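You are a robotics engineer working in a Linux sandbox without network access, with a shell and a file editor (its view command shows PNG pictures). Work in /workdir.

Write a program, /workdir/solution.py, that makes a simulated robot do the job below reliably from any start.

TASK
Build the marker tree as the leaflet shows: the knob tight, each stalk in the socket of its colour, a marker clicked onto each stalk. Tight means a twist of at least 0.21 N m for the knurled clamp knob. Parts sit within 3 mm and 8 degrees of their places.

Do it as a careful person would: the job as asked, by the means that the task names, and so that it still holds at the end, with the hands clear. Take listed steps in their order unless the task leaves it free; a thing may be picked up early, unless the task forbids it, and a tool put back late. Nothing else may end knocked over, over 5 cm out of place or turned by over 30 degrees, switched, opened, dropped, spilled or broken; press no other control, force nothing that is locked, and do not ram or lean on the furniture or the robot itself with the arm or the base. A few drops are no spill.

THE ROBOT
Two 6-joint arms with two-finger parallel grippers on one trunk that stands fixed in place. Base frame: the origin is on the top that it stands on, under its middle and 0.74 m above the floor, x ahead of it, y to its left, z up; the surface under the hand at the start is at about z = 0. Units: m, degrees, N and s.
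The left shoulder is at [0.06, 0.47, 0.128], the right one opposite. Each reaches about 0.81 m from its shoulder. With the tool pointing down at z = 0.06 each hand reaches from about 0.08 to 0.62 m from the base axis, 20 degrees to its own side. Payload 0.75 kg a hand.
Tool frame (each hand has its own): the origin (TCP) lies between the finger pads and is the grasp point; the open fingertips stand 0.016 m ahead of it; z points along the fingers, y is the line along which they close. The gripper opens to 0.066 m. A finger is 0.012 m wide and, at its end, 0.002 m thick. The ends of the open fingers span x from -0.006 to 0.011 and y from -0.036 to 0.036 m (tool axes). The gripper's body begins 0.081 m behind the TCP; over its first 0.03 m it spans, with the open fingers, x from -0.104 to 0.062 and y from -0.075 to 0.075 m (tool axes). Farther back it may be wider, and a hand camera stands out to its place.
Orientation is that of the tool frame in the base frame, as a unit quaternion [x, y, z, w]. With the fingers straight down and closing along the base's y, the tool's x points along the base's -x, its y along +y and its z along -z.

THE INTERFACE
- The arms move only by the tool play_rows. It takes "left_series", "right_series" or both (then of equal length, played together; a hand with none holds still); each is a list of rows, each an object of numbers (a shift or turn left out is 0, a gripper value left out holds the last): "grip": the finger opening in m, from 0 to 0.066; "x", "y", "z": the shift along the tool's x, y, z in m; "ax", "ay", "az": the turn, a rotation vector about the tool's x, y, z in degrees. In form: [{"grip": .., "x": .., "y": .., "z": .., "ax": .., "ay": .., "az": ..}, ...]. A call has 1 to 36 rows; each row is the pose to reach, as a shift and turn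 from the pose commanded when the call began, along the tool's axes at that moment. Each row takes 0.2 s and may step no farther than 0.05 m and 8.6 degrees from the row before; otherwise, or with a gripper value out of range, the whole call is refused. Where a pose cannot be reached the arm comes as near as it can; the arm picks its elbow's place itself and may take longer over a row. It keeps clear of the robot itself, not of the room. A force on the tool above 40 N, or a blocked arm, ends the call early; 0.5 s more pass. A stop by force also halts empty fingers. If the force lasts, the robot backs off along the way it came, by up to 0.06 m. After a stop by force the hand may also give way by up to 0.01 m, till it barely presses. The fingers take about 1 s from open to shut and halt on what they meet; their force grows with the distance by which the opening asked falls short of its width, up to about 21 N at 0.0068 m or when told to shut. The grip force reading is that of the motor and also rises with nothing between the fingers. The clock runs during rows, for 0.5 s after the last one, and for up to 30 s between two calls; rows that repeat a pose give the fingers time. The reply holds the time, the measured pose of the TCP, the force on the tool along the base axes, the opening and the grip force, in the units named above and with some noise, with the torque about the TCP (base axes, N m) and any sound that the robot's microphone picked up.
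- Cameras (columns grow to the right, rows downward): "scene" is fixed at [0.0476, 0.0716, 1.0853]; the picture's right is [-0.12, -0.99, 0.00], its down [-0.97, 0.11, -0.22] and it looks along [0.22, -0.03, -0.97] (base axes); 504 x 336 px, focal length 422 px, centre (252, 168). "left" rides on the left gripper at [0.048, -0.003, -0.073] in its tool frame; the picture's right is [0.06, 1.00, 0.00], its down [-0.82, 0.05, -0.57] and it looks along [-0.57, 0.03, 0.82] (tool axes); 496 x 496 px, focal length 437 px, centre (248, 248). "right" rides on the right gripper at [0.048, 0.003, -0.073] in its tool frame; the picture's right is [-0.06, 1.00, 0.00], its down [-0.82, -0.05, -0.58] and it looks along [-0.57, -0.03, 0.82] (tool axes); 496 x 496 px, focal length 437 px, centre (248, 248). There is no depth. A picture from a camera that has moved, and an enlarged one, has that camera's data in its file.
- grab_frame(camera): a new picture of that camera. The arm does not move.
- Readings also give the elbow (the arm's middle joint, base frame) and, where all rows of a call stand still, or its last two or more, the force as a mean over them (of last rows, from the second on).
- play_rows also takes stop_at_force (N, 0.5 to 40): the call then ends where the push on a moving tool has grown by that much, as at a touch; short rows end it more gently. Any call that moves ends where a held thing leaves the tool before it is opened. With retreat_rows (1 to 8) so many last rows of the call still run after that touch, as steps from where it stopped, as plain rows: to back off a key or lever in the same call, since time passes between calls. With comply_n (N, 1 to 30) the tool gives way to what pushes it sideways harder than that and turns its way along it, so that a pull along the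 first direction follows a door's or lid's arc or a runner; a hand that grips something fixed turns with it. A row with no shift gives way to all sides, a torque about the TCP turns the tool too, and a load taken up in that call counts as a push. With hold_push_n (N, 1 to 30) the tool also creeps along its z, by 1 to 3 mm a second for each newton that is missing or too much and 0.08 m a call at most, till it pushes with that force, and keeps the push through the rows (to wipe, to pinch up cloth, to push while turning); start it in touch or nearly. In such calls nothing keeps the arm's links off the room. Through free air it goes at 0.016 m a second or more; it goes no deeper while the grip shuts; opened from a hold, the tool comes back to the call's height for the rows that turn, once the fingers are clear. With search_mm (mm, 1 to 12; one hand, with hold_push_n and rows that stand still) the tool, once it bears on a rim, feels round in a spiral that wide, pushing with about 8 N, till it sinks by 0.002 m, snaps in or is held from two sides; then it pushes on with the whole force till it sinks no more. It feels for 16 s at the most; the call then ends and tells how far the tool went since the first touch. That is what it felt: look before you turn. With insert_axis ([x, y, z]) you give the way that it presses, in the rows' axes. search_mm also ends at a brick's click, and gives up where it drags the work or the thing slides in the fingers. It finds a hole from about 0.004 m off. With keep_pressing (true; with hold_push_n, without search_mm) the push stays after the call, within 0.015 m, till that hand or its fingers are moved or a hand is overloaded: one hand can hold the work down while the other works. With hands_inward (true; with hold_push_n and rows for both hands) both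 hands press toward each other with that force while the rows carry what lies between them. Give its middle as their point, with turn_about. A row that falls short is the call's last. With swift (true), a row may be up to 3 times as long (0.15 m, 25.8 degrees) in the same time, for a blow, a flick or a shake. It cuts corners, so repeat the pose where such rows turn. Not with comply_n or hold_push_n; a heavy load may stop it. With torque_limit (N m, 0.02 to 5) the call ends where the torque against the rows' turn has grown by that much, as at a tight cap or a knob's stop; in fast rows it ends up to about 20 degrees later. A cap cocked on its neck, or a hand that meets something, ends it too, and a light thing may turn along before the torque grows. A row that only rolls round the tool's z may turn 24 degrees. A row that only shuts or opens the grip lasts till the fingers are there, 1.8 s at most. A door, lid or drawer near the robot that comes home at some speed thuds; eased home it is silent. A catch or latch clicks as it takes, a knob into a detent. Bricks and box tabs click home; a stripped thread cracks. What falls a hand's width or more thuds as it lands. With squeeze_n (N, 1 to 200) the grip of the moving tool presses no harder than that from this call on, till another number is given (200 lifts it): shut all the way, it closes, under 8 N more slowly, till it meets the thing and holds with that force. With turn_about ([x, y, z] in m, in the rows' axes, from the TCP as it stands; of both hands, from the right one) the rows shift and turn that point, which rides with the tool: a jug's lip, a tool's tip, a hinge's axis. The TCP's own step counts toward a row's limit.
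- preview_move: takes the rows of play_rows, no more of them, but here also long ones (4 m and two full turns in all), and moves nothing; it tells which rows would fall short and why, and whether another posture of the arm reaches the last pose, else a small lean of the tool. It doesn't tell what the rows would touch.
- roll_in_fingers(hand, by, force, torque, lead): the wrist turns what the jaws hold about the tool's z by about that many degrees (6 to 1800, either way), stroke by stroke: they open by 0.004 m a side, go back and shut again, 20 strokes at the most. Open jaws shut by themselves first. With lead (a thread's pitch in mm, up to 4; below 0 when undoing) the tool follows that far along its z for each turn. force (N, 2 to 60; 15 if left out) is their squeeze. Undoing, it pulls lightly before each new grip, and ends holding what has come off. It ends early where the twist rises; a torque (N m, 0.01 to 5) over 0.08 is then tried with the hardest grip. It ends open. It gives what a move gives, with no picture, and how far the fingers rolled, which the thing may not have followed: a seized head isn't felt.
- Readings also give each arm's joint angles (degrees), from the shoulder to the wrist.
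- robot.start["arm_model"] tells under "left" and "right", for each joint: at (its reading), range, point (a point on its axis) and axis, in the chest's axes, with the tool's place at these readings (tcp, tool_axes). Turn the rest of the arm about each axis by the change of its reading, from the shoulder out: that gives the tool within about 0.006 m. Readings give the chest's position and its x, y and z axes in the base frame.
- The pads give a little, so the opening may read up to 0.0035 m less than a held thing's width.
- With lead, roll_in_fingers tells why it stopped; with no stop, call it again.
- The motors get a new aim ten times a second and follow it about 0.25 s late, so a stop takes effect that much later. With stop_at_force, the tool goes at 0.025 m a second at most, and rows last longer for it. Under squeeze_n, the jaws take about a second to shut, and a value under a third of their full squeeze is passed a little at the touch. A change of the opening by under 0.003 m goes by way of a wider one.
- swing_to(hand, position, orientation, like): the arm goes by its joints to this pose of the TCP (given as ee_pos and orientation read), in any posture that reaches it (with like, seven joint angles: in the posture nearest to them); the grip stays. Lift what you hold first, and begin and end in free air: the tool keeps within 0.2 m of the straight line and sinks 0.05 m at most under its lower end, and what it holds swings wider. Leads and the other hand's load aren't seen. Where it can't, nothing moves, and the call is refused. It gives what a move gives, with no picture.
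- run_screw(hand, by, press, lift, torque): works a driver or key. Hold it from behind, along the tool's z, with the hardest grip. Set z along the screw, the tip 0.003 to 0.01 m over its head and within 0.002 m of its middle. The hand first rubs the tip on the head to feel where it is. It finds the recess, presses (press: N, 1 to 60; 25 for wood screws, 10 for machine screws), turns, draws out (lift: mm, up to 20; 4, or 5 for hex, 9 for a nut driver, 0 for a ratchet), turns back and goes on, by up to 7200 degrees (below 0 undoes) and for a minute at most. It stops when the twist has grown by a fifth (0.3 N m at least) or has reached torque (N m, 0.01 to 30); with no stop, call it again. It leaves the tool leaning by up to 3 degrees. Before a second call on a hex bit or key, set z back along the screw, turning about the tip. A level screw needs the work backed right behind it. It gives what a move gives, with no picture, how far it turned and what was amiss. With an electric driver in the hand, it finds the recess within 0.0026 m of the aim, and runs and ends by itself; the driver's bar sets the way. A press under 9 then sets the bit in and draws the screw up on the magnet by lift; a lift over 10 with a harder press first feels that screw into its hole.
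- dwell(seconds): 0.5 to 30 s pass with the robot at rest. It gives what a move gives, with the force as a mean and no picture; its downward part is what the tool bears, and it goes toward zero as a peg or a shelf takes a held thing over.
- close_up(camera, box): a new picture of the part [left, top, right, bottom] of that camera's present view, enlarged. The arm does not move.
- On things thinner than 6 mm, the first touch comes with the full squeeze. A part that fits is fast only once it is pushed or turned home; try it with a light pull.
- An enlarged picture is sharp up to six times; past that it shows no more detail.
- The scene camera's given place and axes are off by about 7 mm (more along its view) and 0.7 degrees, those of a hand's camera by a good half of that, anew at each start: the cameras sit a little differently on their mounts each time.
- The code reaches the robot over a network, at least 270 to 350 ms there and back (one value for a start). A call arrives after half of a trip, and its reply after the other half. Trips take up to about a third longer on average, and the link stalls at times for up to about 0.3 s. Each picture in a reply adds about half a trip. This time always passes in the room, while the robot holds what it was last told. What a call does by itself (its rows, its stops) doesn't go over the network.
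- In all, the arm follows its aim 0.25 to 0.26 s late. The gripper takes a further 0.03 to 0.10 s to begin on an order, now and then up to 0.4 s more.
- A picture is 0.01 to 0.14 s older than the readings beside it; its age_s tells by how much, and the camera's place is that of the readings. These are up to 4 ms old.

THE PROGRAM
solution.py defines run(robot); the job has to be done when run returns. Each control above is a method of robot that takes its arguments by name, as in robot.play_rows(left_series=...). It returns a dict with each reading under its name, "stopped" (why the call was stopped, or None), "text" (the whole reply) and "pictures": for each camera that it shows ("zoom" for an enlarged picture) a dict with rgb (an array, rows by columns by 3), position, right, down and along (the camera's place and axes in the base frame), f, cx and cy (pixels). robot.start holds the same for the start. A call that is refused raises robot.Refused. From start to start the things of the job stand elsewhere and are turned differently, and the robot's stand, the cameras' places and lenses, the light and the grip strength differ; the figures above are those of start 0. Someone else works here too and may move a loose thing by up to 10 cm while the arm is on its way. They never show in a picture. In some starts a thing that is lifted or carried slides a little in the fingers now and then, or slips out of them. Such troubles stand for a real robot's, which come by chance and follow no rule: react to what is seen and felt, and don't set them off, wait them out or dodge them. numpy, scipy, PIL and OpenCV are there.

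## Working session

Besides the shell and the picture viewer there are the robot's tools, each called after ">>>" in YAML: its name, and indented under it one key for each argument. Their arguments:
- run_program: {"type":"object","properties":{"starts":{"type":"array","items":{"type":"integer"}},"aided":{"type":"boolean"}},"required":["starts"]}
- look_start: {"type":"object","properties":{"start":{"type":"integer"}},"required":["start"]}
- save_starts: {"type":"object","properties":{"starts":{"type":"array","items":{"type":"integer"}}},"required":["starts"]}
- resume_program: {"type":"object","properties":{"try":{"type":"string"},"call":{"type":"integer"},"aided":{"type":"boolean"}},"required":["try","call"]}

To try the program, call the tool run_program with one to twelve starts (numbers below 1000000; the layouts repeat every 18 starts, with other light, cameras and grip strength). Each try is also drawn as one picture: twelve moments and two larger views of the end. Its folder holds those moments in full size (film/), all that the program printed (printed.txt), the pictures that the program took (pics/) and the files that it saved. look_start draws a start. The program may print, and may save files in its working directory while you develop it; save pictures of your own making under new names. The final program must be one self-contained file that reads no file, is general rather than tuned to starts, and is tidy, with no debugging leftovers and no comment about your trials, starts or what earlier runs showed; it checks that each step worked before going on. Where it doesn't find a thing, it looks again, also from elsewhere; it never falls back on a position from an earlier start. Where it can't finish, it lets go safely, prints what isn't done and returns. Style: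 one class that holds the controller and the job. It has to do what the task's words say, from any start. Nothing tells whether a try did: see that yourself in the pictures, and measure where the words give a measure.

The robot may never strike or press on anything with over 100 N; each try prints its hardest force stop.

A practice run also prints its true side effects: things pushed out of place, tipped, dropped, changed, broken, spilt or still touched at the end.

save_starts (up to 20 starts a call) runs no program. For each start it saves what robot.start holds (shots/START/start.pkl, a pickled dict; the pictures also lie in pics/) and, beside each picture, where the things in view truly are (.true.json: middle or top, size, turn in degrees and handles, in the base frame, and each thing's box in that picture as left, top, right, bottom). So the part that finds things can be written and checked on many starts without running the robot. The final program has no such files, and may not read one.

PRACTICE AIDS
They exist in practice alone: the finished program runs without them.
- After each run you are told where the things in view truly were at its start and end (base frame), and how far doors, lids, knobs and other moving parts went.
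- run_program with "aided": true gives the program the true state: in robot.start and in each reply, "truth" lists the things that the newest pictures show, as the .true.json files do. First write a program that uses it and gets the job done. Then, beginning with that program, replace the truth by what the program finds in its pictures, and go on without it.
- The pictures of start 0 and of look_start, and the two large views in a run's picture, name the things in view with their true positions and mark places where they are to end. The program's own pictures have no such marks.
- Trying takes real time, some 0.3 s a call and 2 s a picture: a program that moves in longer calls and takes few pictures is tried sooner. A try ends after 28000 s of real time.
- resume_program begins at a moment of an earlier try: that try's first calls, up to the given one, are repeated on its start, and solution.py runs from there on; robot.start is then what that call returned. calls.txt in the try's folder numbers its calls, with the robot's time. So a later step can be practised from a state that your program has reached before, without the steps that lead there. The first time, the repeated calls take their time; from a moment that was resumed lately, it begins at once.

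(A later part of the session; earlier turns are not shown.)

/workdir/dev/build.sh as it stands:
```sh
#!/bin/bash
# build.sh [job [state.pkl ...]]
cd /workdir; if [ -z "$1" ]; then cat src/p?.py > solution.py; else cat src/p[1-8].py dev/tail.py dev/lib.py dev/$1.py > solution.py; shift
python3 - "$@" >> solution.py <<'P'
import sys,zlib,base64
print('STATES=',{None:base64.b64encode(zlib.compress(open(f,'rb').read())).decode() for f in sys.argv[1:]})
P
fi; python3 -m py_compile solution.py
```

```bash
cd /workdir; export PYTHONPATH=$PYTHONPATH:/workdir/dev; for s in 229 228 225; do echo $s; awk '/STEP the yellow stalk/{f=1} /STEP the (blue|green) stalk/{f=0} f' runs/036_start$s/dev.txt | grep -E "PLAN|GRASP|LINED|LOWERED|SEAT|FAIL" | cut -c1-125 | head -24; done
```

```text
229
[245 t582 r1213] PLAN yellow right 4.1 tilt 15 [ 185.1 -170.8    6.2]
[255 t603 r1235] GRASP open 13.5 [ 0.2 -0.5 -0.7 -0.2 -0.   0.3]
[265 t627 r1271] LINED True [ 0.8 -0.1 18.9 -0.2  0.1  0.1] open 13.5 lead 5.9
[268 t631 r1278] LOWERED [ 0.6  2.9 14.9  0.8 -0.   0.2] open 13.5 [0.0, 5.2, 13.6]
[269 t631 r1281] FAIL the yellow stalk did not go home
[278 t646 r1308] LINED True [ 0.9 -1.8 16.6 -0.5  0.   0. ] open 13.5 lead 6.6
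[280 t652 r1316] LOWERED [ 1.8 -0.6 16.2  0.4 -0.1 -0. ] open 13.5 [3.6, 15.3, 3.7]
[281 t652 r1318] FAIL the yellow stalk did not go home
[292 t678 r1357] LINED True [ 0.2  0.4 18.4 -0.1 -0.  -0.3] open 13.5 lead 2.6
[294 t680 r1360] LOWERED [-0.5 -0.1 16.   0.6 -0.   1.5] open 13.5 [2.1, 15.7, 3.6]
[295 t680 r1362] FAIL the yellow stalk did not go home
[307 t703 r1399] LINED True [ 0.4  0.4 18.   0.1 -0.   0.1] open 13.5 lead 2.4
[309 t706 r1404] LOWERED [ 0.1  2.7 15.7  0.9 -0.1 -1.8] open 13.5 [0.6, 5.3, 12.3]
[310 t706 r1405] FAIL the yellow stalk did not go home
[319 t721 r1432] LINED True [-0.5 -0.2 18.5 -0.   0.2 -0. ] open 13.5 lead 2.5
[321 t726 r1436] LOWERED [ 0.9 -0.8 17.7  0.2 -0.4  3. ] open 13.5 [2.4, 8.3, 0.8]
[322 t726 r1438] FAIL the yellow stalk did not go home
[332 t752 r1481] LINED True [-1.5 -0.7 16.6 -0.1  0.1 -0.2] open 13.5 lead 0.8
[334 t754 r1486] LOWERED [ 0.3  0.5 14.5  0.8 -0.1 -3. ] open 13.5 [1.7, 16.8, 5.8]
[335 t754 r1488] FAIL the yellow stalk did not go home
[346 t778 r1528] LINED True [ 0.6  0.   5.6  0.1 -0.2  0.2] open 13.5 lead 0.4
[350 t783 r1533] LOWERED [ 1.8  0.9 -2.2  0.4 -0.7  0.3] open 13.5 [1.6, 1.2, 4.4]
[353 t787 r1541] FAIL the yellow stalk has to be taken anew
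[417 t912 r1723] PLAN yellow left 2.5 tilt 0 [381.3  -0.   -0.3]
228
[280 t623 r1307] PLAN yellow right 7.2 tilt 35 [ 265.9 -155.9    6.5]
[291 t652 r1338] GRASP open 13.5 [ 1.  -0.6 -1.3  0.4  0.2  0.1]
[303 t676 r1373] LINED True [-0.2 -0.2 18.2  0.2  0.6 -0.2] open 13.5 lead 1.9
[305 t679 r1377] LOWERED [ 2.4  3.7 16.2  1.5  0.2 -0.1] open 13.5 [2.6, 6.5, 9.7]
[306 t679 r1381] FAIL the yellow stalk did not go home
[317 t704 r1426] LINED True [-0.2 -0.  15.2 -0.4 -0.  -0.3] open 13.5 lead 4.8
[319 t707 r1431] LOWERED [ 0.6 -0.3 14.5  0.2 -0.2 -0.3] open 13.5 [7.1, 10.8, 3.9]
[320 t707 r1434] FAIL the yellow stalk did not go home
[330 t728 r1468] LINED True [ 0.9 -0.6 16.7 -0.3 -0.1 -0.1] open 13.5 lead 1.5
[335 t734 r1480] LOWERED [ 0.4  0.3  1.6  0.5 -0.5  1.8] open 13.5 [0.6, 3.0, 4.8]
[339 t740 r1493] SEAT yellow [-0.2  0.  -0.4  2.1 -1.3 -0. ]
225
[308 t688 r1366] PLAN yellow right 8.3 tilt 45 [217.4 -96.5   6.7]
[320 t727 r1406] GRASP open 13.6 [ 0.  -0.  -0.4 -0.3 -0.3  0.2]
[333 t754 r1452] LINED True [-0.   0.   5.5  0.2  0.8 -0.3] open 13.6 lead 2.9
[337 t759 r1457] LOWERED [ 2.5  2.   0.9  0.8  0.3 -0.4] open 13.6 [-1.7, -5.3, 8.2]
[340 t763 r1463] FAIL the yellow stalk has to be taken anew
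[342 t768 r1469] PLAN yellow left 2.0 tilt 0 [161.7 102.4   0.1]
[352 t794 r1492] GRASP open 13.6 [-1.1  0.4 -1.  -0.  -0.1  0.4]
[371 t824 r1534] LINED True [ 0.3  0.  17.9 -0.4  0.1  0.3] open 13.6 lead 1.6
[373 t827 r1539] LOWERED [ 2.6 -2.5 15.5 -1.1 -0.4  0.4] open 13.6 [-1.3, 0.8, 15.2]
[374 t827 r1541] FAIL the yellow stalk did not go home
[383 t844 r1574] LINED True [-0.6 -0.3 19.9 -0.1  0.1 -0. ] open 13.6 lead 1.6
[390 t855 r1592] LOWERED [ 1.2 -0.1 -0.6 -0.5 -0.8 -0.2] open 13.6 [-2.3, 3.5, 21.1]
[394 t860 r1605] SEAT yellow [-0.5  0.1  1.3 -0.  -0.3 -0. ]
```

```bash
cd /workdir; cp -r src dev/src_039; dev/build.sh; awk 'length>120{print FILENAME": "FNR}' solution.py; wc -l solution.py; grep -nE "open\(|pickle|truth|TODO|debug|STATES" solution.py; python3 -m pyflakes solution.py 2>&1 | head; tail -8 solution.py; cp solution.py dev/final_039.py
```

```text
2018 solution.py
python3.13: No module named pyflakes
            self.build()
        self.withdraw()
        titles = [step.title for step in self.to_do()]
        print("Not done: " + "; ".join(titles) + "." if titles else "The marker tree is built.")


def run(robot):
    MarkerTreeJob(robot).run()
```

>>> run_program:
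  starts: [236,237,238,239,240,241,242,243,244,245,247,250]

```text
start 236: the program ran to its end; ended at 939 s after 451 calls; force stops 0; side effects: none; picture: runs/039_start236/film.png
truly, at the start (base frame, m): marker foot middle [0.221, -0.033, 0.038], turned -91.0 degrees; marker cross middle [0.182, 0.232, 0.011], turned 34.0 degrees; thick washer middle [0.373, 0.285, 0.005], turned 5.0 degrees; marker stalk middle [0.264, -0.303, 0.04], turned -105.0 degrees; marker stalk middle [0.291, -0.202, 0.07], turned -105.0 degrees; marker stalk middle [0.25, -0.353, 0.06], turned -105.0 degrees; marker stalk middle [0.278, -0.252, 0.05], turned -105.0 degrees; knurled clamp knob middle [0.436, 0.103, 0.008], turned 33.0 degrees; reflecting marker middle [0.224, -0.126, 0.016], turned 90.0 degrees; reflecting marker middle [0.332, -0.011, 0.016], turned 33.0 degrees; reflecting marker middle [0.384, -0.41, 0.016], turned -37.0 degrees; reflecting marker middle [0.46, -0.106, 0.016], turned 50.0 degrees; marker rack middle [0.239, -0.269, 0.01], turned -105.0 degrees; leaflet middle [0.604, 0.097, 0.133], turned -91.0 degrees
truly, at the end (base frame, m): marker foot middle [0.228, 0.07, 0.038], turned -93.0 degrees; marker cross middle [0.232, 0.063, 0.061], turned -92.0 degrees; thick washer middle [0.229, 0.07, 0.064], turned -25.0 degrees; marker stalk middle [0.225, -0.015, 0.089], turned -94.0 degrees; marker stalk middle [0.288, 0.068, 0.119], turned -17.0 degrees; marker stalk middle [0.23, 0.141, 0.109], turned 64.0 degrees; marker stalk middle [0.176, 0.072, 0.099], turned -137.0 degrees; knurled clamp knob middle [0.228, 0.07, 0.077], turned -22.0 degrees; reflecting marker middle [0.23, 0.141, 0.173], turned 118.0 degrees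; reflecting marker middle [0.225, -0.015, 0.133], turned 61.0 degrees; reflecting marker middle [0.288, 0.068, 0.193], turned 127.0 degrees; reflecting marker middle [0.176, 0.072, 0.153], turned 78.0 degrees; marker rack middle [0.239, -0.271, 0.01], turned -105.0 degrees
Trouble with the cross on the foot: the foot is not where it was.
The knob holds a twist of 0.38 N m.
Trouble with the yellow stalk in its socket: the yellow stalk did not go home.
The marker tree is built.

start 237: the program ran to its end; ended at 846 s after 412 calls; force stops 0; side effects: none; picture: runs/039_start237/film.png
truly, at the start (base frame, m): marker foot middle [0.192, -0.022, 0.038], turned -141.0 degrees; marker cross middle [0.381, 0.212, 0.011], turned 177.0 degrees; thick washer middle [0.388, -0.215, 0.005], turned 114.0 degrees; marker stalk middle [0.21, -0.32, 0.04], turned -83.0 degrees; marker stalk middle [0.197, -0.217, 0.07], turned -83.0 degrees; marker stalk middle [0.217, -0.372, 0.06], turned -83.0 degrees; marker stalk middle [0.203, -0.269, 0.05], turned -83.0 degrees; knurled clamp knob middle [0.344, -0.024, 0.008], turned 82.0 degrees; reflecting marker middle [0.292, -0.184, 0.016], turned 146.0 degrees; reflecting marker middle [0.468, -0.337, 0.016], turned 40.0 degrees; reflecting marker middle [0.282, -0.329, 0.016], turned 139.0 degrees; reflecting marker middle [0.355, -0.315, 0.016], turned 118.0 degrees; marker rack middle [0.174, -0.299, 0.01], turned -83.0 degrees; tape measure middle [0.625, -0.525, 0.033], turned -70.0 degrees; pencil middle [0.645, 0.425, 0.004], turned -78.0 degrees
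truly, at the end (base frame, m): marker foot middle [0.191, -0.026, 0.038], turned -141.0 degrees; marker cross middle [0.188, -0.033, 0.061], turned -144.0 degrees; thick washer middle [0.191, -0.026, 0.064], turned 134.0 degrees; marker stalk middle [0.226, -0.075, 0.119], turned -11.0 degrees; marker stalk middle [0.249, 0.016, 0.109], turned 79.0 degrees; knurled clamp knob middle [0.191, -0.026, 0.077], turned 46.0 degrees; reflecting marker middle [0.16, 0.016, 0.153], turned 137.0 degrees; reflecting marker middle [0.122, -0.076, 0.133], turned 121.0 degrees; reflecting marker middle [0.226, -0.074, 0.193], turned 129.0 degrees; reflecting marker middle [0.249, 0.016, 0.173], turned 93.0 degrees; marker rack middle [0.175, -0.298, 0.01], turned -83.0 degrees
The knob holds a twist of 0.37 N m.
The marker tree is built.

start 238: the program ran to its end; ended at 938 s after 440 calls; force stops 0; side effects: none; picture: runs/039_start238/film.png
truly, at the start (base frame, m): marker foot middle [0.159, 0.019, 0.038], turned -98.0 degrees; marker cross middle [0.332, 0.385, 0.011], turned -41.0 degrees; thick washer middle [0.316, 0.042, 0.005], turned -128.0 degrees; marker stalk middle [0.272, -0.236, 0.04], turned -89.0 degrees; marker stalk middle [0.27, -0.132, 0.07], turned -89.0 degrees; marker stalk middle [0.274, -0.288, 0.06], turned -89.0 degrees; marker stalk middle [0.271, -0.184, 0.05], turned -89.0 degrees; knurled clamp knob middle [0.269, -0.048, 0.008], turned -35.0 degrees; reflecting marker middle [0.326, 0.144, 0.016], turned 38.0 degrees; reflecting marker middle [0.39, 0.093, 0.016], turned -8.0 degrees; reflecting marker middle [0.351, -0.084, 0.016], turned 124.0 degrees; reflecting marker middle [0.109, -0.135, 0.016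], turned -119.0 degrees; leaflet middle [0.553, 0.015, 0.133], turned -90.0 degrees; marker rack middle [0.239, -0.21, 0.01], turned -89.0 degrees; tape measure middle [0.575, -0.425, 0.033], turned -70.0 degrees
truly, at the end (base frame, m): marker foot middle [0.16, 0.02, 0.038], turned -102.0 degrees; marker cross middle [0.162, 0.012, 0.061], turned -102.0 degrees; thick washer middle [0.16, 0.02, 0.064], turned -156.0 degrees; marker stalk middle [0.142, -0.063, 0.089], turned -72.0 degrees; marker stalk middle [0.219, 0.007, 0.119], turned -88.0 degrees; marker stalk middle [0.175, 0.09, 0.109], turned -87.0 degrees; marker stalk middle [0.109, 0.031, 0.099], turned 18.0 degrees; knurled clamp knob middle [0.16, 0.02, 0.077], turned -85.0 degrees; reflecting marker middle [0.175, 0.09, 0.173], turned 56.0 degrees; reflecting marker middle [0.109, 0.031, 0.153], turned -35.0 degrees; reflecting marker middle [0.142, -0.063, 0.133], turned 111.0 degrees; reflecting marker middle [0.219, 0.007, 0.193], turned -26.0 degrees; front plate middle [0.285, -0.91, 0.019], turned -90.0 degrees; plate rest middle [0.285, -0.91, 0.007], turned -90.0 degrees; tape measure middle [0.575, -0.425, 0.033], turned -70.0 degrees; pencil middle [0.595, 0.525, 0.004], turned -78.0 degrees
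The knob holds a twist of 0.38 N m.
The marker tree is built.

start 239: the program ran to its end; ended at 1289 s after 665 calls; force stops 0; side effects: none; picture: runs/039_start239/film.png
truly, at the start (base frame, m): marker foot middle [0.34, -0.056, 0.038], turned -80.0 degrees; marker cross middle [0.111, 0.291, 0.011], turned -150.0 degrees; thick washer middle [0.336, 0.105, 0.005], turned -112.0 degrees; marker stalk middle [0.262, -0.336, 0.04], turned -86.0 degrees; marker stalk middle [0.254, -0.232, 0.07], turned -86.0 degrees; marker stalk middle [0.266, -0.388, 0.06], turned -86.0 degrees; marker stalk middle [0.258, -0.284, 0.05], turned -86.0 degrees; knurled clamp knob middle [0.09, -0.03, 0.008], turned 37.0 degrees; reflecting marker middle [0.388, -0.16, 0.016], turned 76.0 degrees; reflecting marker middle [0.217, -0.038, 0.016], turned -167.0 degrees; reflecting marker middle [0.011, -0.214, 0.016], turned 163.0 degrees; reflecting marker middle [0.407, -0.367, 0.016], turned -72.0 degrees; marker rack middle [0.228, -0.312, 0.01], turned -86.0 degrees; pencil middle [0.595, 0.425, 0.004], turned -78.0 degrees; tape measure middle [0.575, -0.525, 0.033], turned -70.0 degrees; leaflet middle [0.542, -0.038, 0.133], turned -85.0 degrees
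truly, at the end (base frame, m): marker foot middle [0.338, -0.06, 0.038], turned -79.0 degrees; marker cross middle [0.344, -0.055, 0.061], turned 10.0 degrees; marker stalk middle [0.422, -0.046, 0.089], turned -46.0 degrees; marker stalk middle [0.327, -0.001, 0.119], turned -112.0 degrees; marker stalk middle [0.267, -0.072, 0.109], turned -93.0 degrees; marker stalk middle [0.347, -0.111, 0.099], turned 24.0 degrees; knurled clamp knob middle [0.338, -0.06, 0.077], turned -15.0 degrees; reflecting marker middle [0.327, -0.001, 0.193], turned 70.0 degrees; reflecting marker middle [0.267, -0.072, 0.173], turned -113.0 degrees; reflecting marker middle [0.347, -0.111, 0.153], turned 37.0 degrees; reflecting marker middle [0.422, -0.046, 0.133], turned -107.0 degrees; marker rack middle [0.227, -0.311, 0.01], turned -86.0 degrees; tape measure middle [0.575, -0.525, 0.033], turned -70.0 degrees
Trouble with the cross on the foot: the cross is not where it was.
Trouble with the cross on the foot: the cross did not go home.
Trouble with the cross on the foot: the cross did not go home.
Trouble with the cross on the foot: the cross is held up on its way down.
Trouble with the cross on the foot: the cross did not go home.
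Trouble with the cross on the foot: the cross did not go home.
Trouble with the cross on the foot: the cross did not go home.
Trouble with the cross on the foot: the cross has to be taken anew.
Trouble with the cross on the foot: the cross did not go home.
Trouble with the cross on the foot: the cross did not go home.
The knob holds a twist of 0.46 N m.
Trouble with the red stalk in its socket: the red stalk did not go home.
Trouble with the red stalk in its socket: the red stalk did not go home.
Trouble with the blue stalk in its socket: the blue stalk is not where it was.
The marker tree is built.

start 240: the program ran to its end; ended at 899 s after 431 calls; force stops 0; side effects: none; picture: runs/039_start240/film.png
truly, at the start (base frame, m): marker foot middle [0.187, 0.028, 0.038], turned 69.0 degrees; marker cross middle [0.249, 0.265, 0.011], turned -83.0 degrees; thick washer middle [0.445, 0.108, 0.005], turned -162.0 degrees; marker stalk middle [0.241, -0.221, 0.04], turned -82.0 degrees; marker stalk middle [0.227, -0.118, 0.07], turned -82.0 degrees; marker stalk middle [0.248, -0.273, 0.06], turned -82.0 degrees; marker stalk middle [0.234, -0.17, 0.05], turned -82.0 degrees; knurled clamp knob middle [0.317, -0.034, 0.008], turned 10.0 degrees; reflecting marker middle [0.294, -0.344, 0.016], turned -127.0 degrees; reflecting marker middle [0.482, -0.127, 0.016], turned 83.0 degrees; reflecting marker middle [0.375, -0.023, 0.016], turned -95.0 degrees; reflecting marker middle [0.369, -0.122, 0.016], turned -72.0 degrees; marker rack middle [0.205, -0.2, 0.01], turned -82.0 degrees; leaflet middle [0.611, 0.158, 0.133], turned -92.0 degrees; tape measure middle [0.625, -0.425, 0.033], turned -70.0 degrees
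truly, at the end (base frame, m): marker foot middle [0.186, 0.023, 0.038], turned 69.0 degrees; marker cross middle [0.178, 0.022, 0.061], turned 159.0 degrees; thick washer middle [0.185, 0.023, 0.064], turned 93.0 degrees; marker stalk middle [0.106, 0.054, 0.089], turned -81.0 degrees; marker stalk middle [0.164, -0.033, 0.119], turned -66.0 degrees; marker stalk middle [0.252, -0.003, 0.109], turned -21.0 degrees; marker stalk middle [0.204, 0.072, 0.099], turned -82.0 degrees; knurled clamp knob middle [0.186, 0.023, 0.077], turned 13.0 degrees; reflecting marker middle [0.164, -0.033, 0.193], turned -132.0 degrees; reflecting marker middle [0.204, 0.072, 0.153], turned 152.0 degrees; reflecting marker middle [0.106, 0.054, 0.133], turned -86.0 degrees; reflecting marker middle [0.252, -0.003, 0.173], turned -47.0 degrees; front plate middle [0.335, -0.91, 0.019], turned -90.0 degrees; plate rest middle [0.335, -0.91, 0.007], turned -90.0 degrees
Trouble with the washer on the stud: the washer is not where it was.
The knob holds a twist of 0.34 N m.
The marker tree is built.

start 241: the program ran to its end; ended at 887 s after 455 calls; force stops 0; side effects: none; picture: runs/039_start241/film.png
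truly, at the start (base frame, m): marker foot middle [0.196, 0.005, 0.038], turned -85.0 degrees; marker cross middle [0.173, 0.311, 0.011], turned -74.0 degrees; thick washer middle [0.363, 0.191, 0.005], turned -49.0 degrees; marker stalk middle [0.18, -0.216, 0.04], turned -88.0 degrees; marker stalk middle [0.176, -0.113, 0.07], turned -88.0 degrees; marker stalk middle [0.182, -0.268, 0.06], turned -88.0 degrees; marker stalk middle [0.178, -0.165, 0.05], turned -88.0 degrees; knurled clamp knob middle [0.311, -0.128, 0.008], turned 167.0 degrees; reflecting marker middle [0.089, -0.009, 0.016], turned -166.0 degrees; reflecting marker middle [0.334, -0.072, 0.016], turned -77.0 degrees; reflecting marker middle [0.361, -0.349, 0.016], turned 9.0 degrees; reflecting marker middle [0.004, -0.179, 0.011], turned -85.0 degrees; tape measure middle [0.525, -0.475, 0.033], turned -70.0 degrees; pencil middle [0.545, 0.475, 0.004], turned -78.0 degrees; leaflet middle [0.509, 0.142, 0.133], turned -87.0 degrees; marker rack middle [0.146, -0.192, 0.01], turned -88.0 degrees
truly, at the end (base frame, m): marker foot middle [0.195, -0.001, 0.038], turned -95.0 degrees; marker cross middle [0.199, -0.008, 0.061], turned -96.0 degrees; thick washer middle [0.195, -0.002, 0.064], turned -41.0 degrees; marker stalk middle [0.187, -0.086, 0.089], turned -81.0 degrees; marker stalk middle [0.255, -0.007, 0.119], turned -51.0 degrees; marker stalk middle [0.202, 0.07, 0.109], turned -21.0 degrees; marker stalk middle [0.144, 0.004, 0.099], turned 54.0 degrees; knurled clamp knob middle [0.195, -0.001, 0.077], turned 109.0 degrees; reflecting marker middle [0.187, -0.086, 0.133], turned -8.0 degrees; reflecting marker middle [0.144, 0.004, 0.153], turned -82.0 degrees; reflecting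 marker middle [0.202, 0.07, 0.173], turned -11.0 degrees; reflecting marker middle [0.255, -0.007, 0.193], turned -6.0 degrees; tape measure middle [0.525, -0.475, 0.033], turned -70.0 degrees; pencil middle [0.545, 0.475, 0.004], turned -78.0 degrees; masking tape middle [0.535, -0.73, 0.013], turned -90.0 degrees
The knob holds a twist of 0.37 N m.
The marker tree is built.

start 242: the program ran to its end; ended at 932 s after 438 calls; force stops 0; side effects: none; picture: runs/039_start242/film.png
truly, at the start (base frame, m): marker foot middle [0.183, -0.059, 0.038], turned 48.0 degrees; marker cross middle [0.176, 0.216, 0.011], turned -125.0 degrees; thick washer middle [0.419, 0.183, 0.005], turned 97.0 degrees; marker stalk middle [0.323, -0.353, 0.04], turned -87.0 degrees; marker stalk middle [0.318, -0.249, 0.07], turned -87.0 degrees; marker stalk middle [0.325, -0.405, 0.06], turned -87.0 degrees; marker stalk middle [0.32, -0.301, 0.05], turned -87.0 degrees; knurled clamp knob middle [0.416, -0.143, 0.008], turned 173.0 degrees; reflecting marker middle [0.463, -0.252, 0.016], turned 73.0 degrees; reflecting marker middle [0.13, -0.314, 0.016], turned 130.0 degrees; reflecting marker middle [0.319, -0.146, 0.016], turned 149.0 degrees; reflecting marker middle [0.199, -0.28, 0.016], turned -161.0 degrees; marker rack middle [0.289, -0.329, 0.01], turned -87.0 degrees; pencil middle [0.645, 0.375, 0.004], turned -78.0 degrees
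truly, at the end (base frame, m): marker foot middle [0.181, -0.063, 0.038], turned 48.0 degrees; marker cross middle [0.18, -0.07, 0.061], turned -132.0 degrees; thick washer middle [0.181, -0.063, 0.064], turned -60.0 degrees; knurled clamp knob middle [0.181, -0.063, 0.077], turned 153.0 degrees; reflecting marker middle [0.124, -0.125, 0.133], turned 151.0 degrees; reflecting marker middle [0.225, -0.103, 0.193], turned 27.0 degrees; reflecting marker middle [0.143, -0.027, 0.153], turned 137.0 degrees; reflecting marker middle [0.23, -0.009, 0.173], turned -99.0 degrees; marker rack middle [0.29, -0.328, 0.01], turned -87.0 degrees
The knob holds a twist of 0.34 N m.
The marker tree is built.

start 243: the program ran to its end; ended at 1189 s after 581 calls; force stops 0; side effects: none; picture: runs/039_start243/film.png
truly, at the start (base frame, m): marker foot middle [0.298, 0.161, 0.038], turned 106.0 degrees; marker cross middle [0.184, 0.333, 0.011], turned -2.0 degrees; thick washer middle [0.167, 0.162, 0.005], turned -87.0 degrees; marker stalk middle [0.227, -0.146, 0.04], turned -75.0 degrees; marker stalk middle [0.2, -0.046, 0.07], turned -75.0 degrees; marker stalk middle [0.24, -0.197, 0.06], turned -75.0 degrees; marker stalk middle [0.213, -0.096, 0.05], turned -75.0 degrees; knurled clamp knob middle [0.304, -0.17, 0.008], turned -78.0 degrees; reflecting marker middle [0.295, 0.057, 0.016], turned -88.0 degrees; reflecting marker middle [0.452, -0.243, 0.016], turned -42.0 degrees; reflecting marker middle [0.267, -0.275, 0.016], turned 66.0 degrees; reflecting marker middle [0.22, -0.269, 0.016], turned -90.0 degrees; leaflet middle [0.518, 0.072, 0.133], turned -91.0 degrees; marker rack middle [0.189, -0.13, 0.01], turned -75.0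 degrees
truly, at the end (base frame, m): marker foot middle [0.296, 0.164, 0.038], turned 105.0 degrees; marker cross middle [0.291, 0.158, 0.061], turned -166.0 degrees; thick washer middle [0.295, 0.163, 0.064], turned -142.0 degrees; marker stalk middle [0.214, 0.142, 0.089], turned -166.0 degrees; marker stalk middle [0.311, 0.105, 0.119], turned -46.0 degrees; marker stalk middle [0.366, 0.181, 0.109], turned -1.0 degrees; marker stalk middle [0.283, 0.214, 0.099], turned 178.0 degrees; knurled clamp knob middle [0.296, 0.164, 0.077], turned -149.0 degrees; reflecting marker middle [0.311, 0.105, 0.193], turned -135.0 degrees; reflecting marker middle [0.283, 0.214, 0.153], turned 17.0 degrees; reflecting marker middle [0.214, 0.142, 0.133], turned -176.0 degrees; reflecting marker middle [0.366, 0.181, 0.173], turned -31.0 degrees; front plate middle [0.285, -0.91, 0.019], turned -90.0 degrees; plate rest middle [0.285, -0.91, 0.007], turned -90.0 degrees; tape measure middle [0.575, -0.425, 0.033], turned -70.0 degrees; masking tape middle [0.585, -0.68, 0.013], turned -90.0 degrees
The knob holds a twist of 0.33 N m.
Trouble with a marker on the yellow stalk: the second marker is not where it was.
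The marker tree is built.

start 244: the program ran to its end; ended at 919 s after 427 calls; force stops 0; side effects: none; picture: runs/039_start244/film.png
truly, at the start (base frame, m): marker foot middle [0.184, 0.005, 0.038], turned 23.0 degrees; marker cross middle [0.312, 0.273, 0.011], turned -86.0 degrees; thick washer middle [0.328, 0.015, 0.005], turned -44.0 degrees; marker stalk middle [0.327, -0.267, 0.04], turned -82.0 degrees; marker stalk middle [0.312, -0.164, 0.07], turned -82.0 degrees; marker stalk middle [0.334, -0.319, 0.06], turned -82.0 degrees; marker stalk middle [0.32, -0.216, 0.05], turned -82.0 degrees; knurled clamp knob middle [0.384, 0.033, 0.008], turned -153.0 degrees; reflecting marker middle [0.152, -0.32, 0.016], turned 53.0 degrees; reflecting marker middle [0.316, 0.077, 0.016], turned 57.0 degrees; reflecting marker middle [0.15, -0.135, 0.016], turned -155.0 degrees; reflecting marker middle [0.399, -0.064, 0.016], turned -25.0 degrees; marker rack middle [0.291, -0.246, 0.01], turned -82.0 degrees; leaflet middle [0.603, 0.039, 0.133], turned -91.0 degrees; tape measure middle [0.625, -0.475, 0.033], turned -70.0 degrees
truly, at the end (base frame, m): marker foot middle [0.183, 0.007, 0.038], turned 21.0 degrees; marker cross middle [0.19, 0.002, 0.061], turned -69.0 degrees; thick washer middle [0.183, 0.007, 0.064], turned -29.0 degrees; marker stalk middle [0.215, -0.073, 0.089], turned -85.0 degrees; marker stalk middle [0.24, 0.029, 0.119], turned -113.0 degrees; marker stalk middle [0.157, 0.073, 0.109], turned 6.0 degrees; marker stalk middle [0.135, -0.012, 0.099], turned 51.0 degrees; knurled clamp knob middle [0.183, 0.007, 0.077], turned 73.0 degrees; reflecting marker middle [0.24, 0.029, 0.193],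 turned -61.0 degrees; reflecting marker middle [0.215, -0.073, 0.133], turned 79.0 degrees; reflecting marker middle [0.157, 0.073, 0.173], turned -133.0 degrees; reflecting marker middle [0.135, -0.012, 0.153], turned -34.0 degrees; marker rack middle [0.292, -0.245, 0.01], turned -81.0 degrees
The knob holds a twist of 0.35 N m.
The marker tree is built.

start 245: the program ran to its end; ended at 936 s after 463 calls; force stops 0; side effects: none; picture: runs/039_start245/film.png
truly, at the start (base frame, m): marker foot middle [0.239, 0.049, 0.038], turned 85.0 degrees; marker cross middle [0.22, 0.334, 0.011], turned -19.0 degrees; thick washer middle [0.243, 0.145, 0.005], turned 13.0 degrees; marker stalk middle [0.261, -0.231, 0.04], turned -80.0 degrees; marker stalk middle [0.243, -0.129, 0.07], turned -80.0 degrees; marker stalk middle [0.27, -0.282, 0.06], turned -80.0 degrees; marker stalk middle [0.252, -0.18, 0.05], turned -80.0 degrees; knurled clamp knob middle [0.434, 0.108, 0.008], turned 139.0 degrees; reflecting marker middle [0.374, 0.06, 0.016], turned 33.0 degrees; reflecting marker middle [0.286, 0.206, 0.016], turned -139.0 degrees; reflecting marker middle [0.47, -0.145, 0.016], turned 172.0 degrees; reflecting marker middle [0.357, -0.115, 0.016], turned 91.0 degrees; marker rack middle [0.224, -0.211, 0.01], turned -80.0 degrees; leaflet middle [0.587, 0.143, 0.133], turned -96.0 degrees
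truly, at the end (base frame, m): marker foot middle [0.239, 0.049, 0.038], turned 85.0 degrees; marker cross middle [0.242, 0.042, 0.061], turned -94.0 degrees; thick washer middle [0.239, 0.048, 0.064], turned -25.0 degrees; marker stalk middle [0.233, -0.036, 0.089], turned -79.0 degrees; marker stalk middle [0.299, 0.045, 0.119], turned -91.0 degrees; marker stalk middle [0.243, 0.121, 0.109], turned 12.0 degrees; marker stalk middle [0.187, 0.052, 0.099], turned 39.0 degrees; knurled clamp knob middle [0.239, 0.049, 0.077], turned 79.0 degrees; reflecting marker middle [0.243, 0.121, 0.173], turned 73.0 degrees; reflecting marker middle [0.299, 0.045, 0.193], turned 127.0 degrees; reflecting marker middle [0.233, -0.036, 0.133], turned -117.0 degrees; reflecting marker middle [0.187, 0.052, 0.153], turned 72.0 degrees; front plate middle [0.335, -0.91, 0.019], turned -90.0 degrees; plate rest middle [0.335, -0.91, 0.007], turned -90.0 degrees
Trouble with the washer on the stud: the washer is not where it was.
The knob holds a twist of 0.35 N m.
Trouble with the blue stalk in its socket: the blue stalk did not go home.
Trouble with the blue stalk in its socket: the blue stalk did not go home.
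The marker tree is built.

start 247: the program ran to its end; ended at 916 s after 433 calls; force stops 0; side effects: none; picture: runs/039_start247/film.png
truly, at the start (base frame, m): marker foot middle [0.199, 0.024, 0.038], turned 9.0 degrees; marker cross middle [0.248, 0.407, 0.011], turned -105.0 degrees; marker stalk middle [0.185, -0.224, 0.04], turned -91.0 degrees; marker stalk middle [0.185, -0.12, 0.07], turned -91.0 degrees; marker stalk middle [0.184, -0.276, 0.06], turned -91.0 degrees; marker stalk middle [0.185, -0.172, 0.05], turned -91.0 degrees; knurled clamp knob middle [0.309, 0.027, 0.008], turned 166.0 degrees; reflecting marker middle [0.302, -0.159, 0.016], turned -165.0 degrees; reflecting marker middle [0.4, -0.174, 0.016], turned 39.0 degrees; reflecting marker middle [0.22, -0.377, 0.016], turned -174.0 degrees; reflecting marker middle [0.353, -0.173, 0.016], turned -92.0 degrees; leaflet middle [0.541, 0.022, 0.133], turned -92.0 degrees; marker rack middle [0.152, -0.198, 0.01], turned -91.0 degrees; tape measure middle [0.575, -0.425, 0.033], turned -70.0 degrees
truly, at the end (base frame, m): marker foot middle [0.198, 0.027, 0.038], turned 9.0 degrees; marker cross middle [0.192, 0.022, 0.061], turned -171.0 degrees; thick washer middle [0.197, 0.027, 0.064], turned 25.0 degrees; marker stalk middle [0.114, 0.014, 0.089], turned -141.0 degrees; marker stalk middle [0.207, -0.033, 0.119], turned -80.0 degrees; marker stalk middle [0.27, 0.037, 0.109], turned -21.0 degrees; marker stalk middle [0.19, 0.078, 0.099], turned -142.0 degrees; knurled clamp knob middle [0.198, 0.027, 0.077], turned 48.0 degrees; reflecting marker middle [0.27, 0.037, 0.173], turned -96.0 degrees; reflecting marker middle [0.19, 0.078,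 0.153], turned 123.0 degrees; reflecting marker middle [0.207, -0.033, 0.193], turned 90.0 degrees; reflecting marker middle [0.114, 0.014, 0.133], turned -83.0 degrees; front plate middle [0.285, -0.91, 0.019], turned -90.0 degrees; plate rest middle [0.285, -0.91, 0.007], turned -90.0 degrees; tape measure middle [0.575, -0.425, 0.033], turned -70.0 degrees; masking tape middle [0.585, -0.68, 0.013], turned -90.0 degrees
Trouble with the washer on the stud: the washer is not where it was.
The knob holds a twist of 0.33 N m.
Trouble with the yellow stalk in its socket: the yellow stalk did not go home.
The marker tree is built.

start 250: the program ran to its end; ended at 1004 s after 475 calls; force stops 0; side effects: none; picture: runs/039_start250/film.png
truly, at the start (base frame, m): marker foot middle [0.304, 0.08, 0.038], turned 75.0 degrees; marker cross middle [0.203, 0.304, 0.011], turned 93.0 degrees; thick washer middle [0.387, -0.138, 0.005], turned -32.0 degrees; marker stalk middle [0.212, -0.196, 0.04], turned -90.0 degrees; marker stalk middle [0.212, -0.092, 0.07], turned -90.0 degrees; marker stalk middle [0.212, -0.248, 0.06], turned -90.0 degrees; marker stalk middle [0.212, -0.144, 0.05], turned -90.0 degrees; knurled clamp knob middle [0.289, -0.063, 0.008], turned 55.0 degrees; reflecting marker middle [0.142, 0.04, 0.016], turned 179.0 degrees; reflecting marker middle [0.375, -0.189, 0.016], turned 33.0 degrees; reflecting marker middle [0.072, 0.067, 0.016], turned 55.0 degrees; reflecting marker middle [0.143, -0.145, 0.022], turned -48.0 degrees; leaflet middle [0.53, 0.183, 0.133], turned -87.0 degrees; tape measure middle [0.575, -0.425, 0.033], turned -70.0 degrees; marker rack middle [0.18, -0.17, 0.01], turned -90.0 degrees
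truly, at the end (base frame, m): marker foot middle [0.302, 0.083, 0.038], turned 76.0 degrees; marker cross middle [0.305, 0.076, 0.061], turned -102.0 degrees; thick washer middle [0.302, 0.083, 0.064], turned 1.0 degrees; marker stalk middle [0.284, 0.0, 0.089], turned -87.0 degrees; marker stalk middle [0.361, 0.071, 0.119], turned -71.0 degrees; marker stalk middle [0.317, 0.154, 0.109], turned 165.0 degrees; marker stalk middle [0.251, 0.094, 0.099], turned -115.0 degrees; knurled clamp knob middle [0.302, 0.083, 0.077], turned 23.0 degrees; reflecting marker middle [0.284, 0.0, 0.133], turned 153.0 degrees; reflecting marker middle [0.361, 0.071, 0.193], turned -170.0 degrees; reflecting marker middle [0.317, 0.154, 0.173], turned 178.0 degrees; reflecting marker middle [0.251, 0.094, 0.153], turned 15.0 degrees; front plate middle [0.285, -0.91, 0.019], turned -90.0 degrees; tape measure middle [0.575, -0.425, 0.033], turned -70.0 degrees; plate rest middle [0.285, -0.91, 0.007], turned -90.0 degrees; pencil middle [0.595, 0.525, 0.004], turned -78.0 degrees
The knob holds a twist of 0.34 N m.
Trouble with the green stalk in its socket: the green stalk did not go home.
Trouble with a marker on the yellow stalk: the first marker did not go home.
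The marker tree is built.
```

```bash
cd /workdir; cmp solution.py dev/final_039.py && echo same; ls runs/039_start239 runs/039_start239/film | head -30; head -c 600 runs/039_start239/calls.txt; echo; for d in runs/039_*; do echo $d thud=$(grep -c thud $d/calls.txt) left=$(grep -c "left the tool" $d/calls.txt) short=$(grep -c "out of reach" $d/calls.txt) snaps=$(grep -c snap $d/calls.txt); done
python3 - <<'E'
import numpy as np
# foot xy, cross heading, marker xy for red, yellow, blue, green (mm), from the end readings
R={236:((228,70),-92,[(225,-15),(176,72),(230,141),(288,68)]),237:((191,-26),-144,[(122,-76),(160,16),(249,16),(226,-74)]),
238:((160,20),-102,[(142,-63),(109,31),(175,90),(219,7)]),239:((338,-60),10,[(422,-46),(347,-111),(267,-72),(327,-1)]),
240:((186,23),159,[(106,54),(204,72),(252,-3),(164,-33)]),241:((195,-1),-96,[(187,-86),(144,4),(202,70),(255,-7)]),
242:((181,-63),-132,[(124,-125),(143,-27),(230,-9),(225,-103)]),243:((296,164),-166,[(214,142),(283,214),(366,181),(311,105)]),
244:((183,7),-69,[(215,-73),(135,-12),(157,73),(240,29)]),245:((239,49),-94,[(233,-36),(187,52),(243,121),(299,45)]),
247:((198,27),-171,[(114,14),(190,78),(270,37),(207,-33)]),250:((302,83),-102,[(284,0),(251,94),(317,154),(361,71)])}
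S=np.array([85,-52j,-72,60j])
for s,(f,h,m) in R.items(): print(s,abs(np.array([complex(*p) for p in m])-complex(*f)-S*np.exp(1j*np.radians(h))).round(1))
E
```

```text
same
runs/039_start239:
calls.txt
film
film.png
pics
printed.txt
solution.py

runs/039_start239/film:
00_0s.png
01_59s.png
02_95s.png
03_168s.png
04_233s.png
05_324s.png
06_449s.png
07_603s.png
08_829s.png
09_973s.png
10_1138s.png
11_1289s.png
1 0.9 s swing_to
2 4.5 s play_rows
3 5.5 s swing_to
4 9.4 s play_rows
5 9.7 s grab_frame
6 10.2 s close_up
7 10.8 s close_up
8 11.2 s close_up
9 11.8 s close_up
10 12.3 s close_up
11 12.8 s close_up
12 13.2 s close_up
13 13.7 s close_up
14 14.2 s close_up
15 35.6 s play_rows
16 36.0 s grab_frame
17 41.4 s play_rows
18 41.8 s grab_frame
19 48.3 s play_rows
20 48.7 s grab_frame
21 52.5 s play_rows
22 52.9 s grab_frame
23 58.6 s play_rows
24 64.1 s play_rows
25 64.5 s grab_frame
26 69.5 s play_rows
27 69.8 s grab_frame
28 76.0 s play_rows
29 76.3 s grab_frame
30 82.5 s play_rows
31 82.9 s grab_fr
runs/039_start236 thud=0 left=0 short=0 snaps=0
runs/039_start237 thud=0 left=0 short=0 snaps=0
runs/039_start238 thud=0 left=0 short=0 snaps=0
runs/039_start239 thud=0 left=0 short=0 snaps=0
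runs/039_start240 thud=0 left=0 short=0 snaps=0
runs/039_start241 thud=0 left=0 short=0 snaps=0
runs/039_start242 thud=0 left=0 short=0 snaps=0
runs/039_start243 thud=0 left=0 short=0 snaps=0
runs/039_start244 thud=0 left=0 short=0 snaps=0
runs/039_start245 thud=0 left=0 short=0 snaps=0
runs/039_start247 thud=0 left=0 short=0 snaps=0
runs/039_start250 thud=0 left=0 short=0 snaps=0
236 [0.1 0.2 1.1 0.1]
237 [0.2 0.4 0.4 0.6]
238 [0.4 0.2 0.4 0.6]
239 [0.8 0.2 0.5 0.6]
240 [0.8 0.8 1.2 0.5]
241 [1.  0.8 0.8 0.4]
242 [1.2 1.4 1.  0.6]
243 [1.5 0.6 0.4 0.9]
244 [1.7 0.7 1.2 1.1]
245 [0.2 0.6 1.  0.2]
247 [0.3 0.4 1.5 0.8]
250 [0.4 0.2 0.6 0.6]
```

View /workdir/runs/039_start239/film.png

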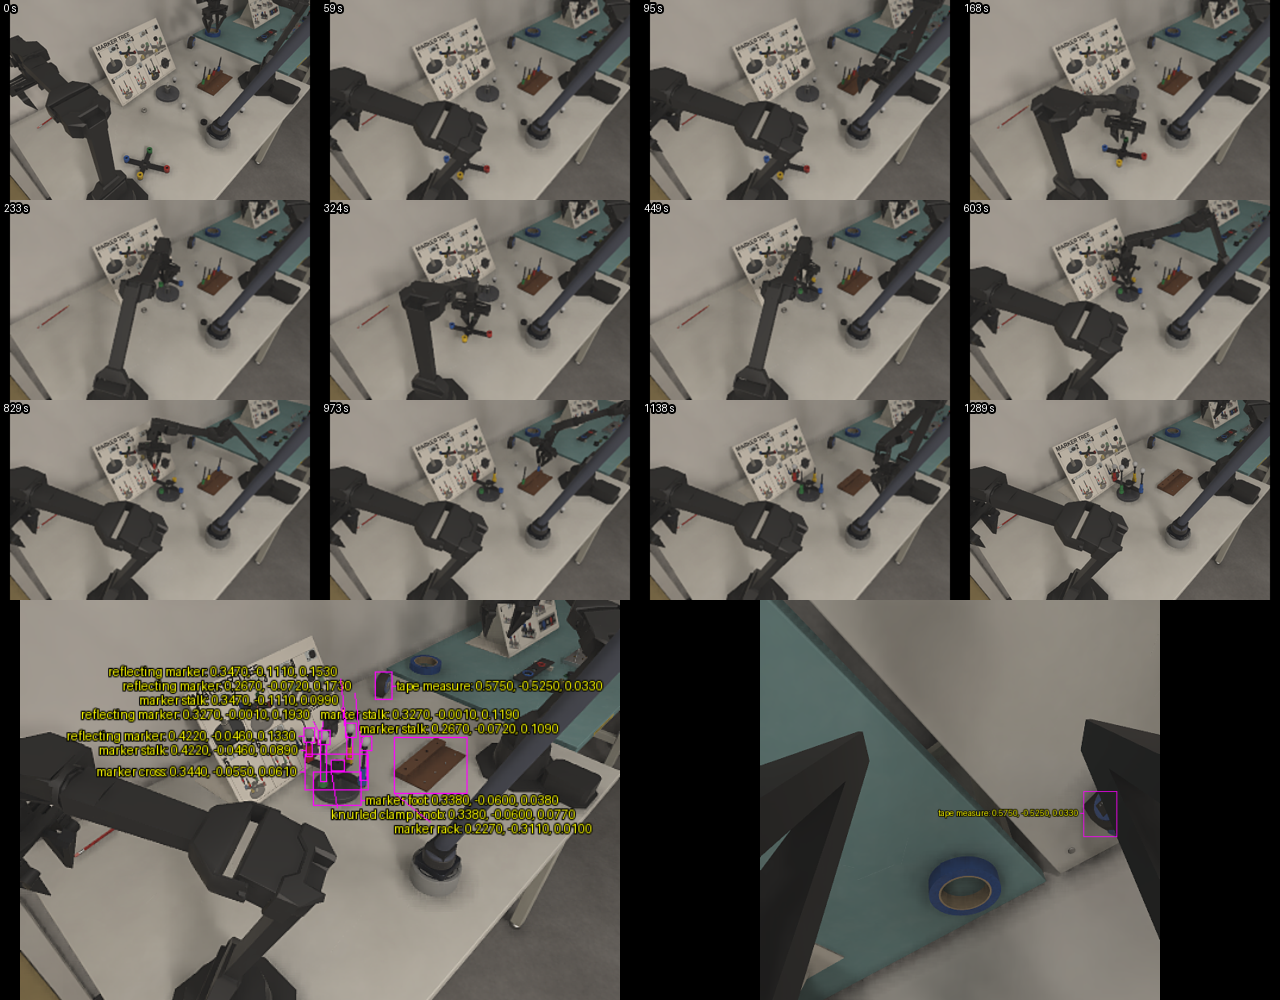

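```bash
cd /workdir && cmp solution.py dev/final_039.py && echo same && python3 -m py_compile solution.py && wc -l solution.py && ls runs | tail -15 && for s in 240 245 247; do echo "=== $s"; cat runs/039_start$s/printed.txt | head -40; ls runs/039_start$s; done
```

```text
same
2018 solution.py
036_start235
037_start234
038_start13
039_start236
039_start237
039_start238
039_start239
039_start240
039_start241
039_start242
039_start243
039_start244
039_start245
039_start247
039_start250
=== 240
Trouble with the washer on the stud: the washer is not where it was.
The knob holds a twist of 0.34 N m.
The marker tree is built.
calls.txt
film
film.png
pics
printed.txt
solution.py
=== 245
Trouble with the washer on the stud: the washer is not where it was.
The knob holds a twist of 0.35 N m.
Trouble with the blue stalk in its socket: the blue stalk did not go home.
Trouble with the blue stalk in its socket: the blue stalk did not go home.
The marker tree is built.
calls.txt
film
film.png
pics
printed.txt
solution.py
=== 247
Trouble with the washer on the stud: the washer is not where it was.
The knob holds a twist of 0.33 N m.
Trouble with the yellow stalk in its socket: the yellow stalk did not go home.
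The marker tree is built.
calls.txt
film
film.png
pics
printed.txt
solution.py
```

```bash
cd /workdir && grep -n "not where it was" solution.py; grep -n -i "open(\|np.load\|pickle\|imwrite\|truth" solution.py | head
```

```text
1496:        raise RuntimeError(f"{label(name)} is not where it was")
```

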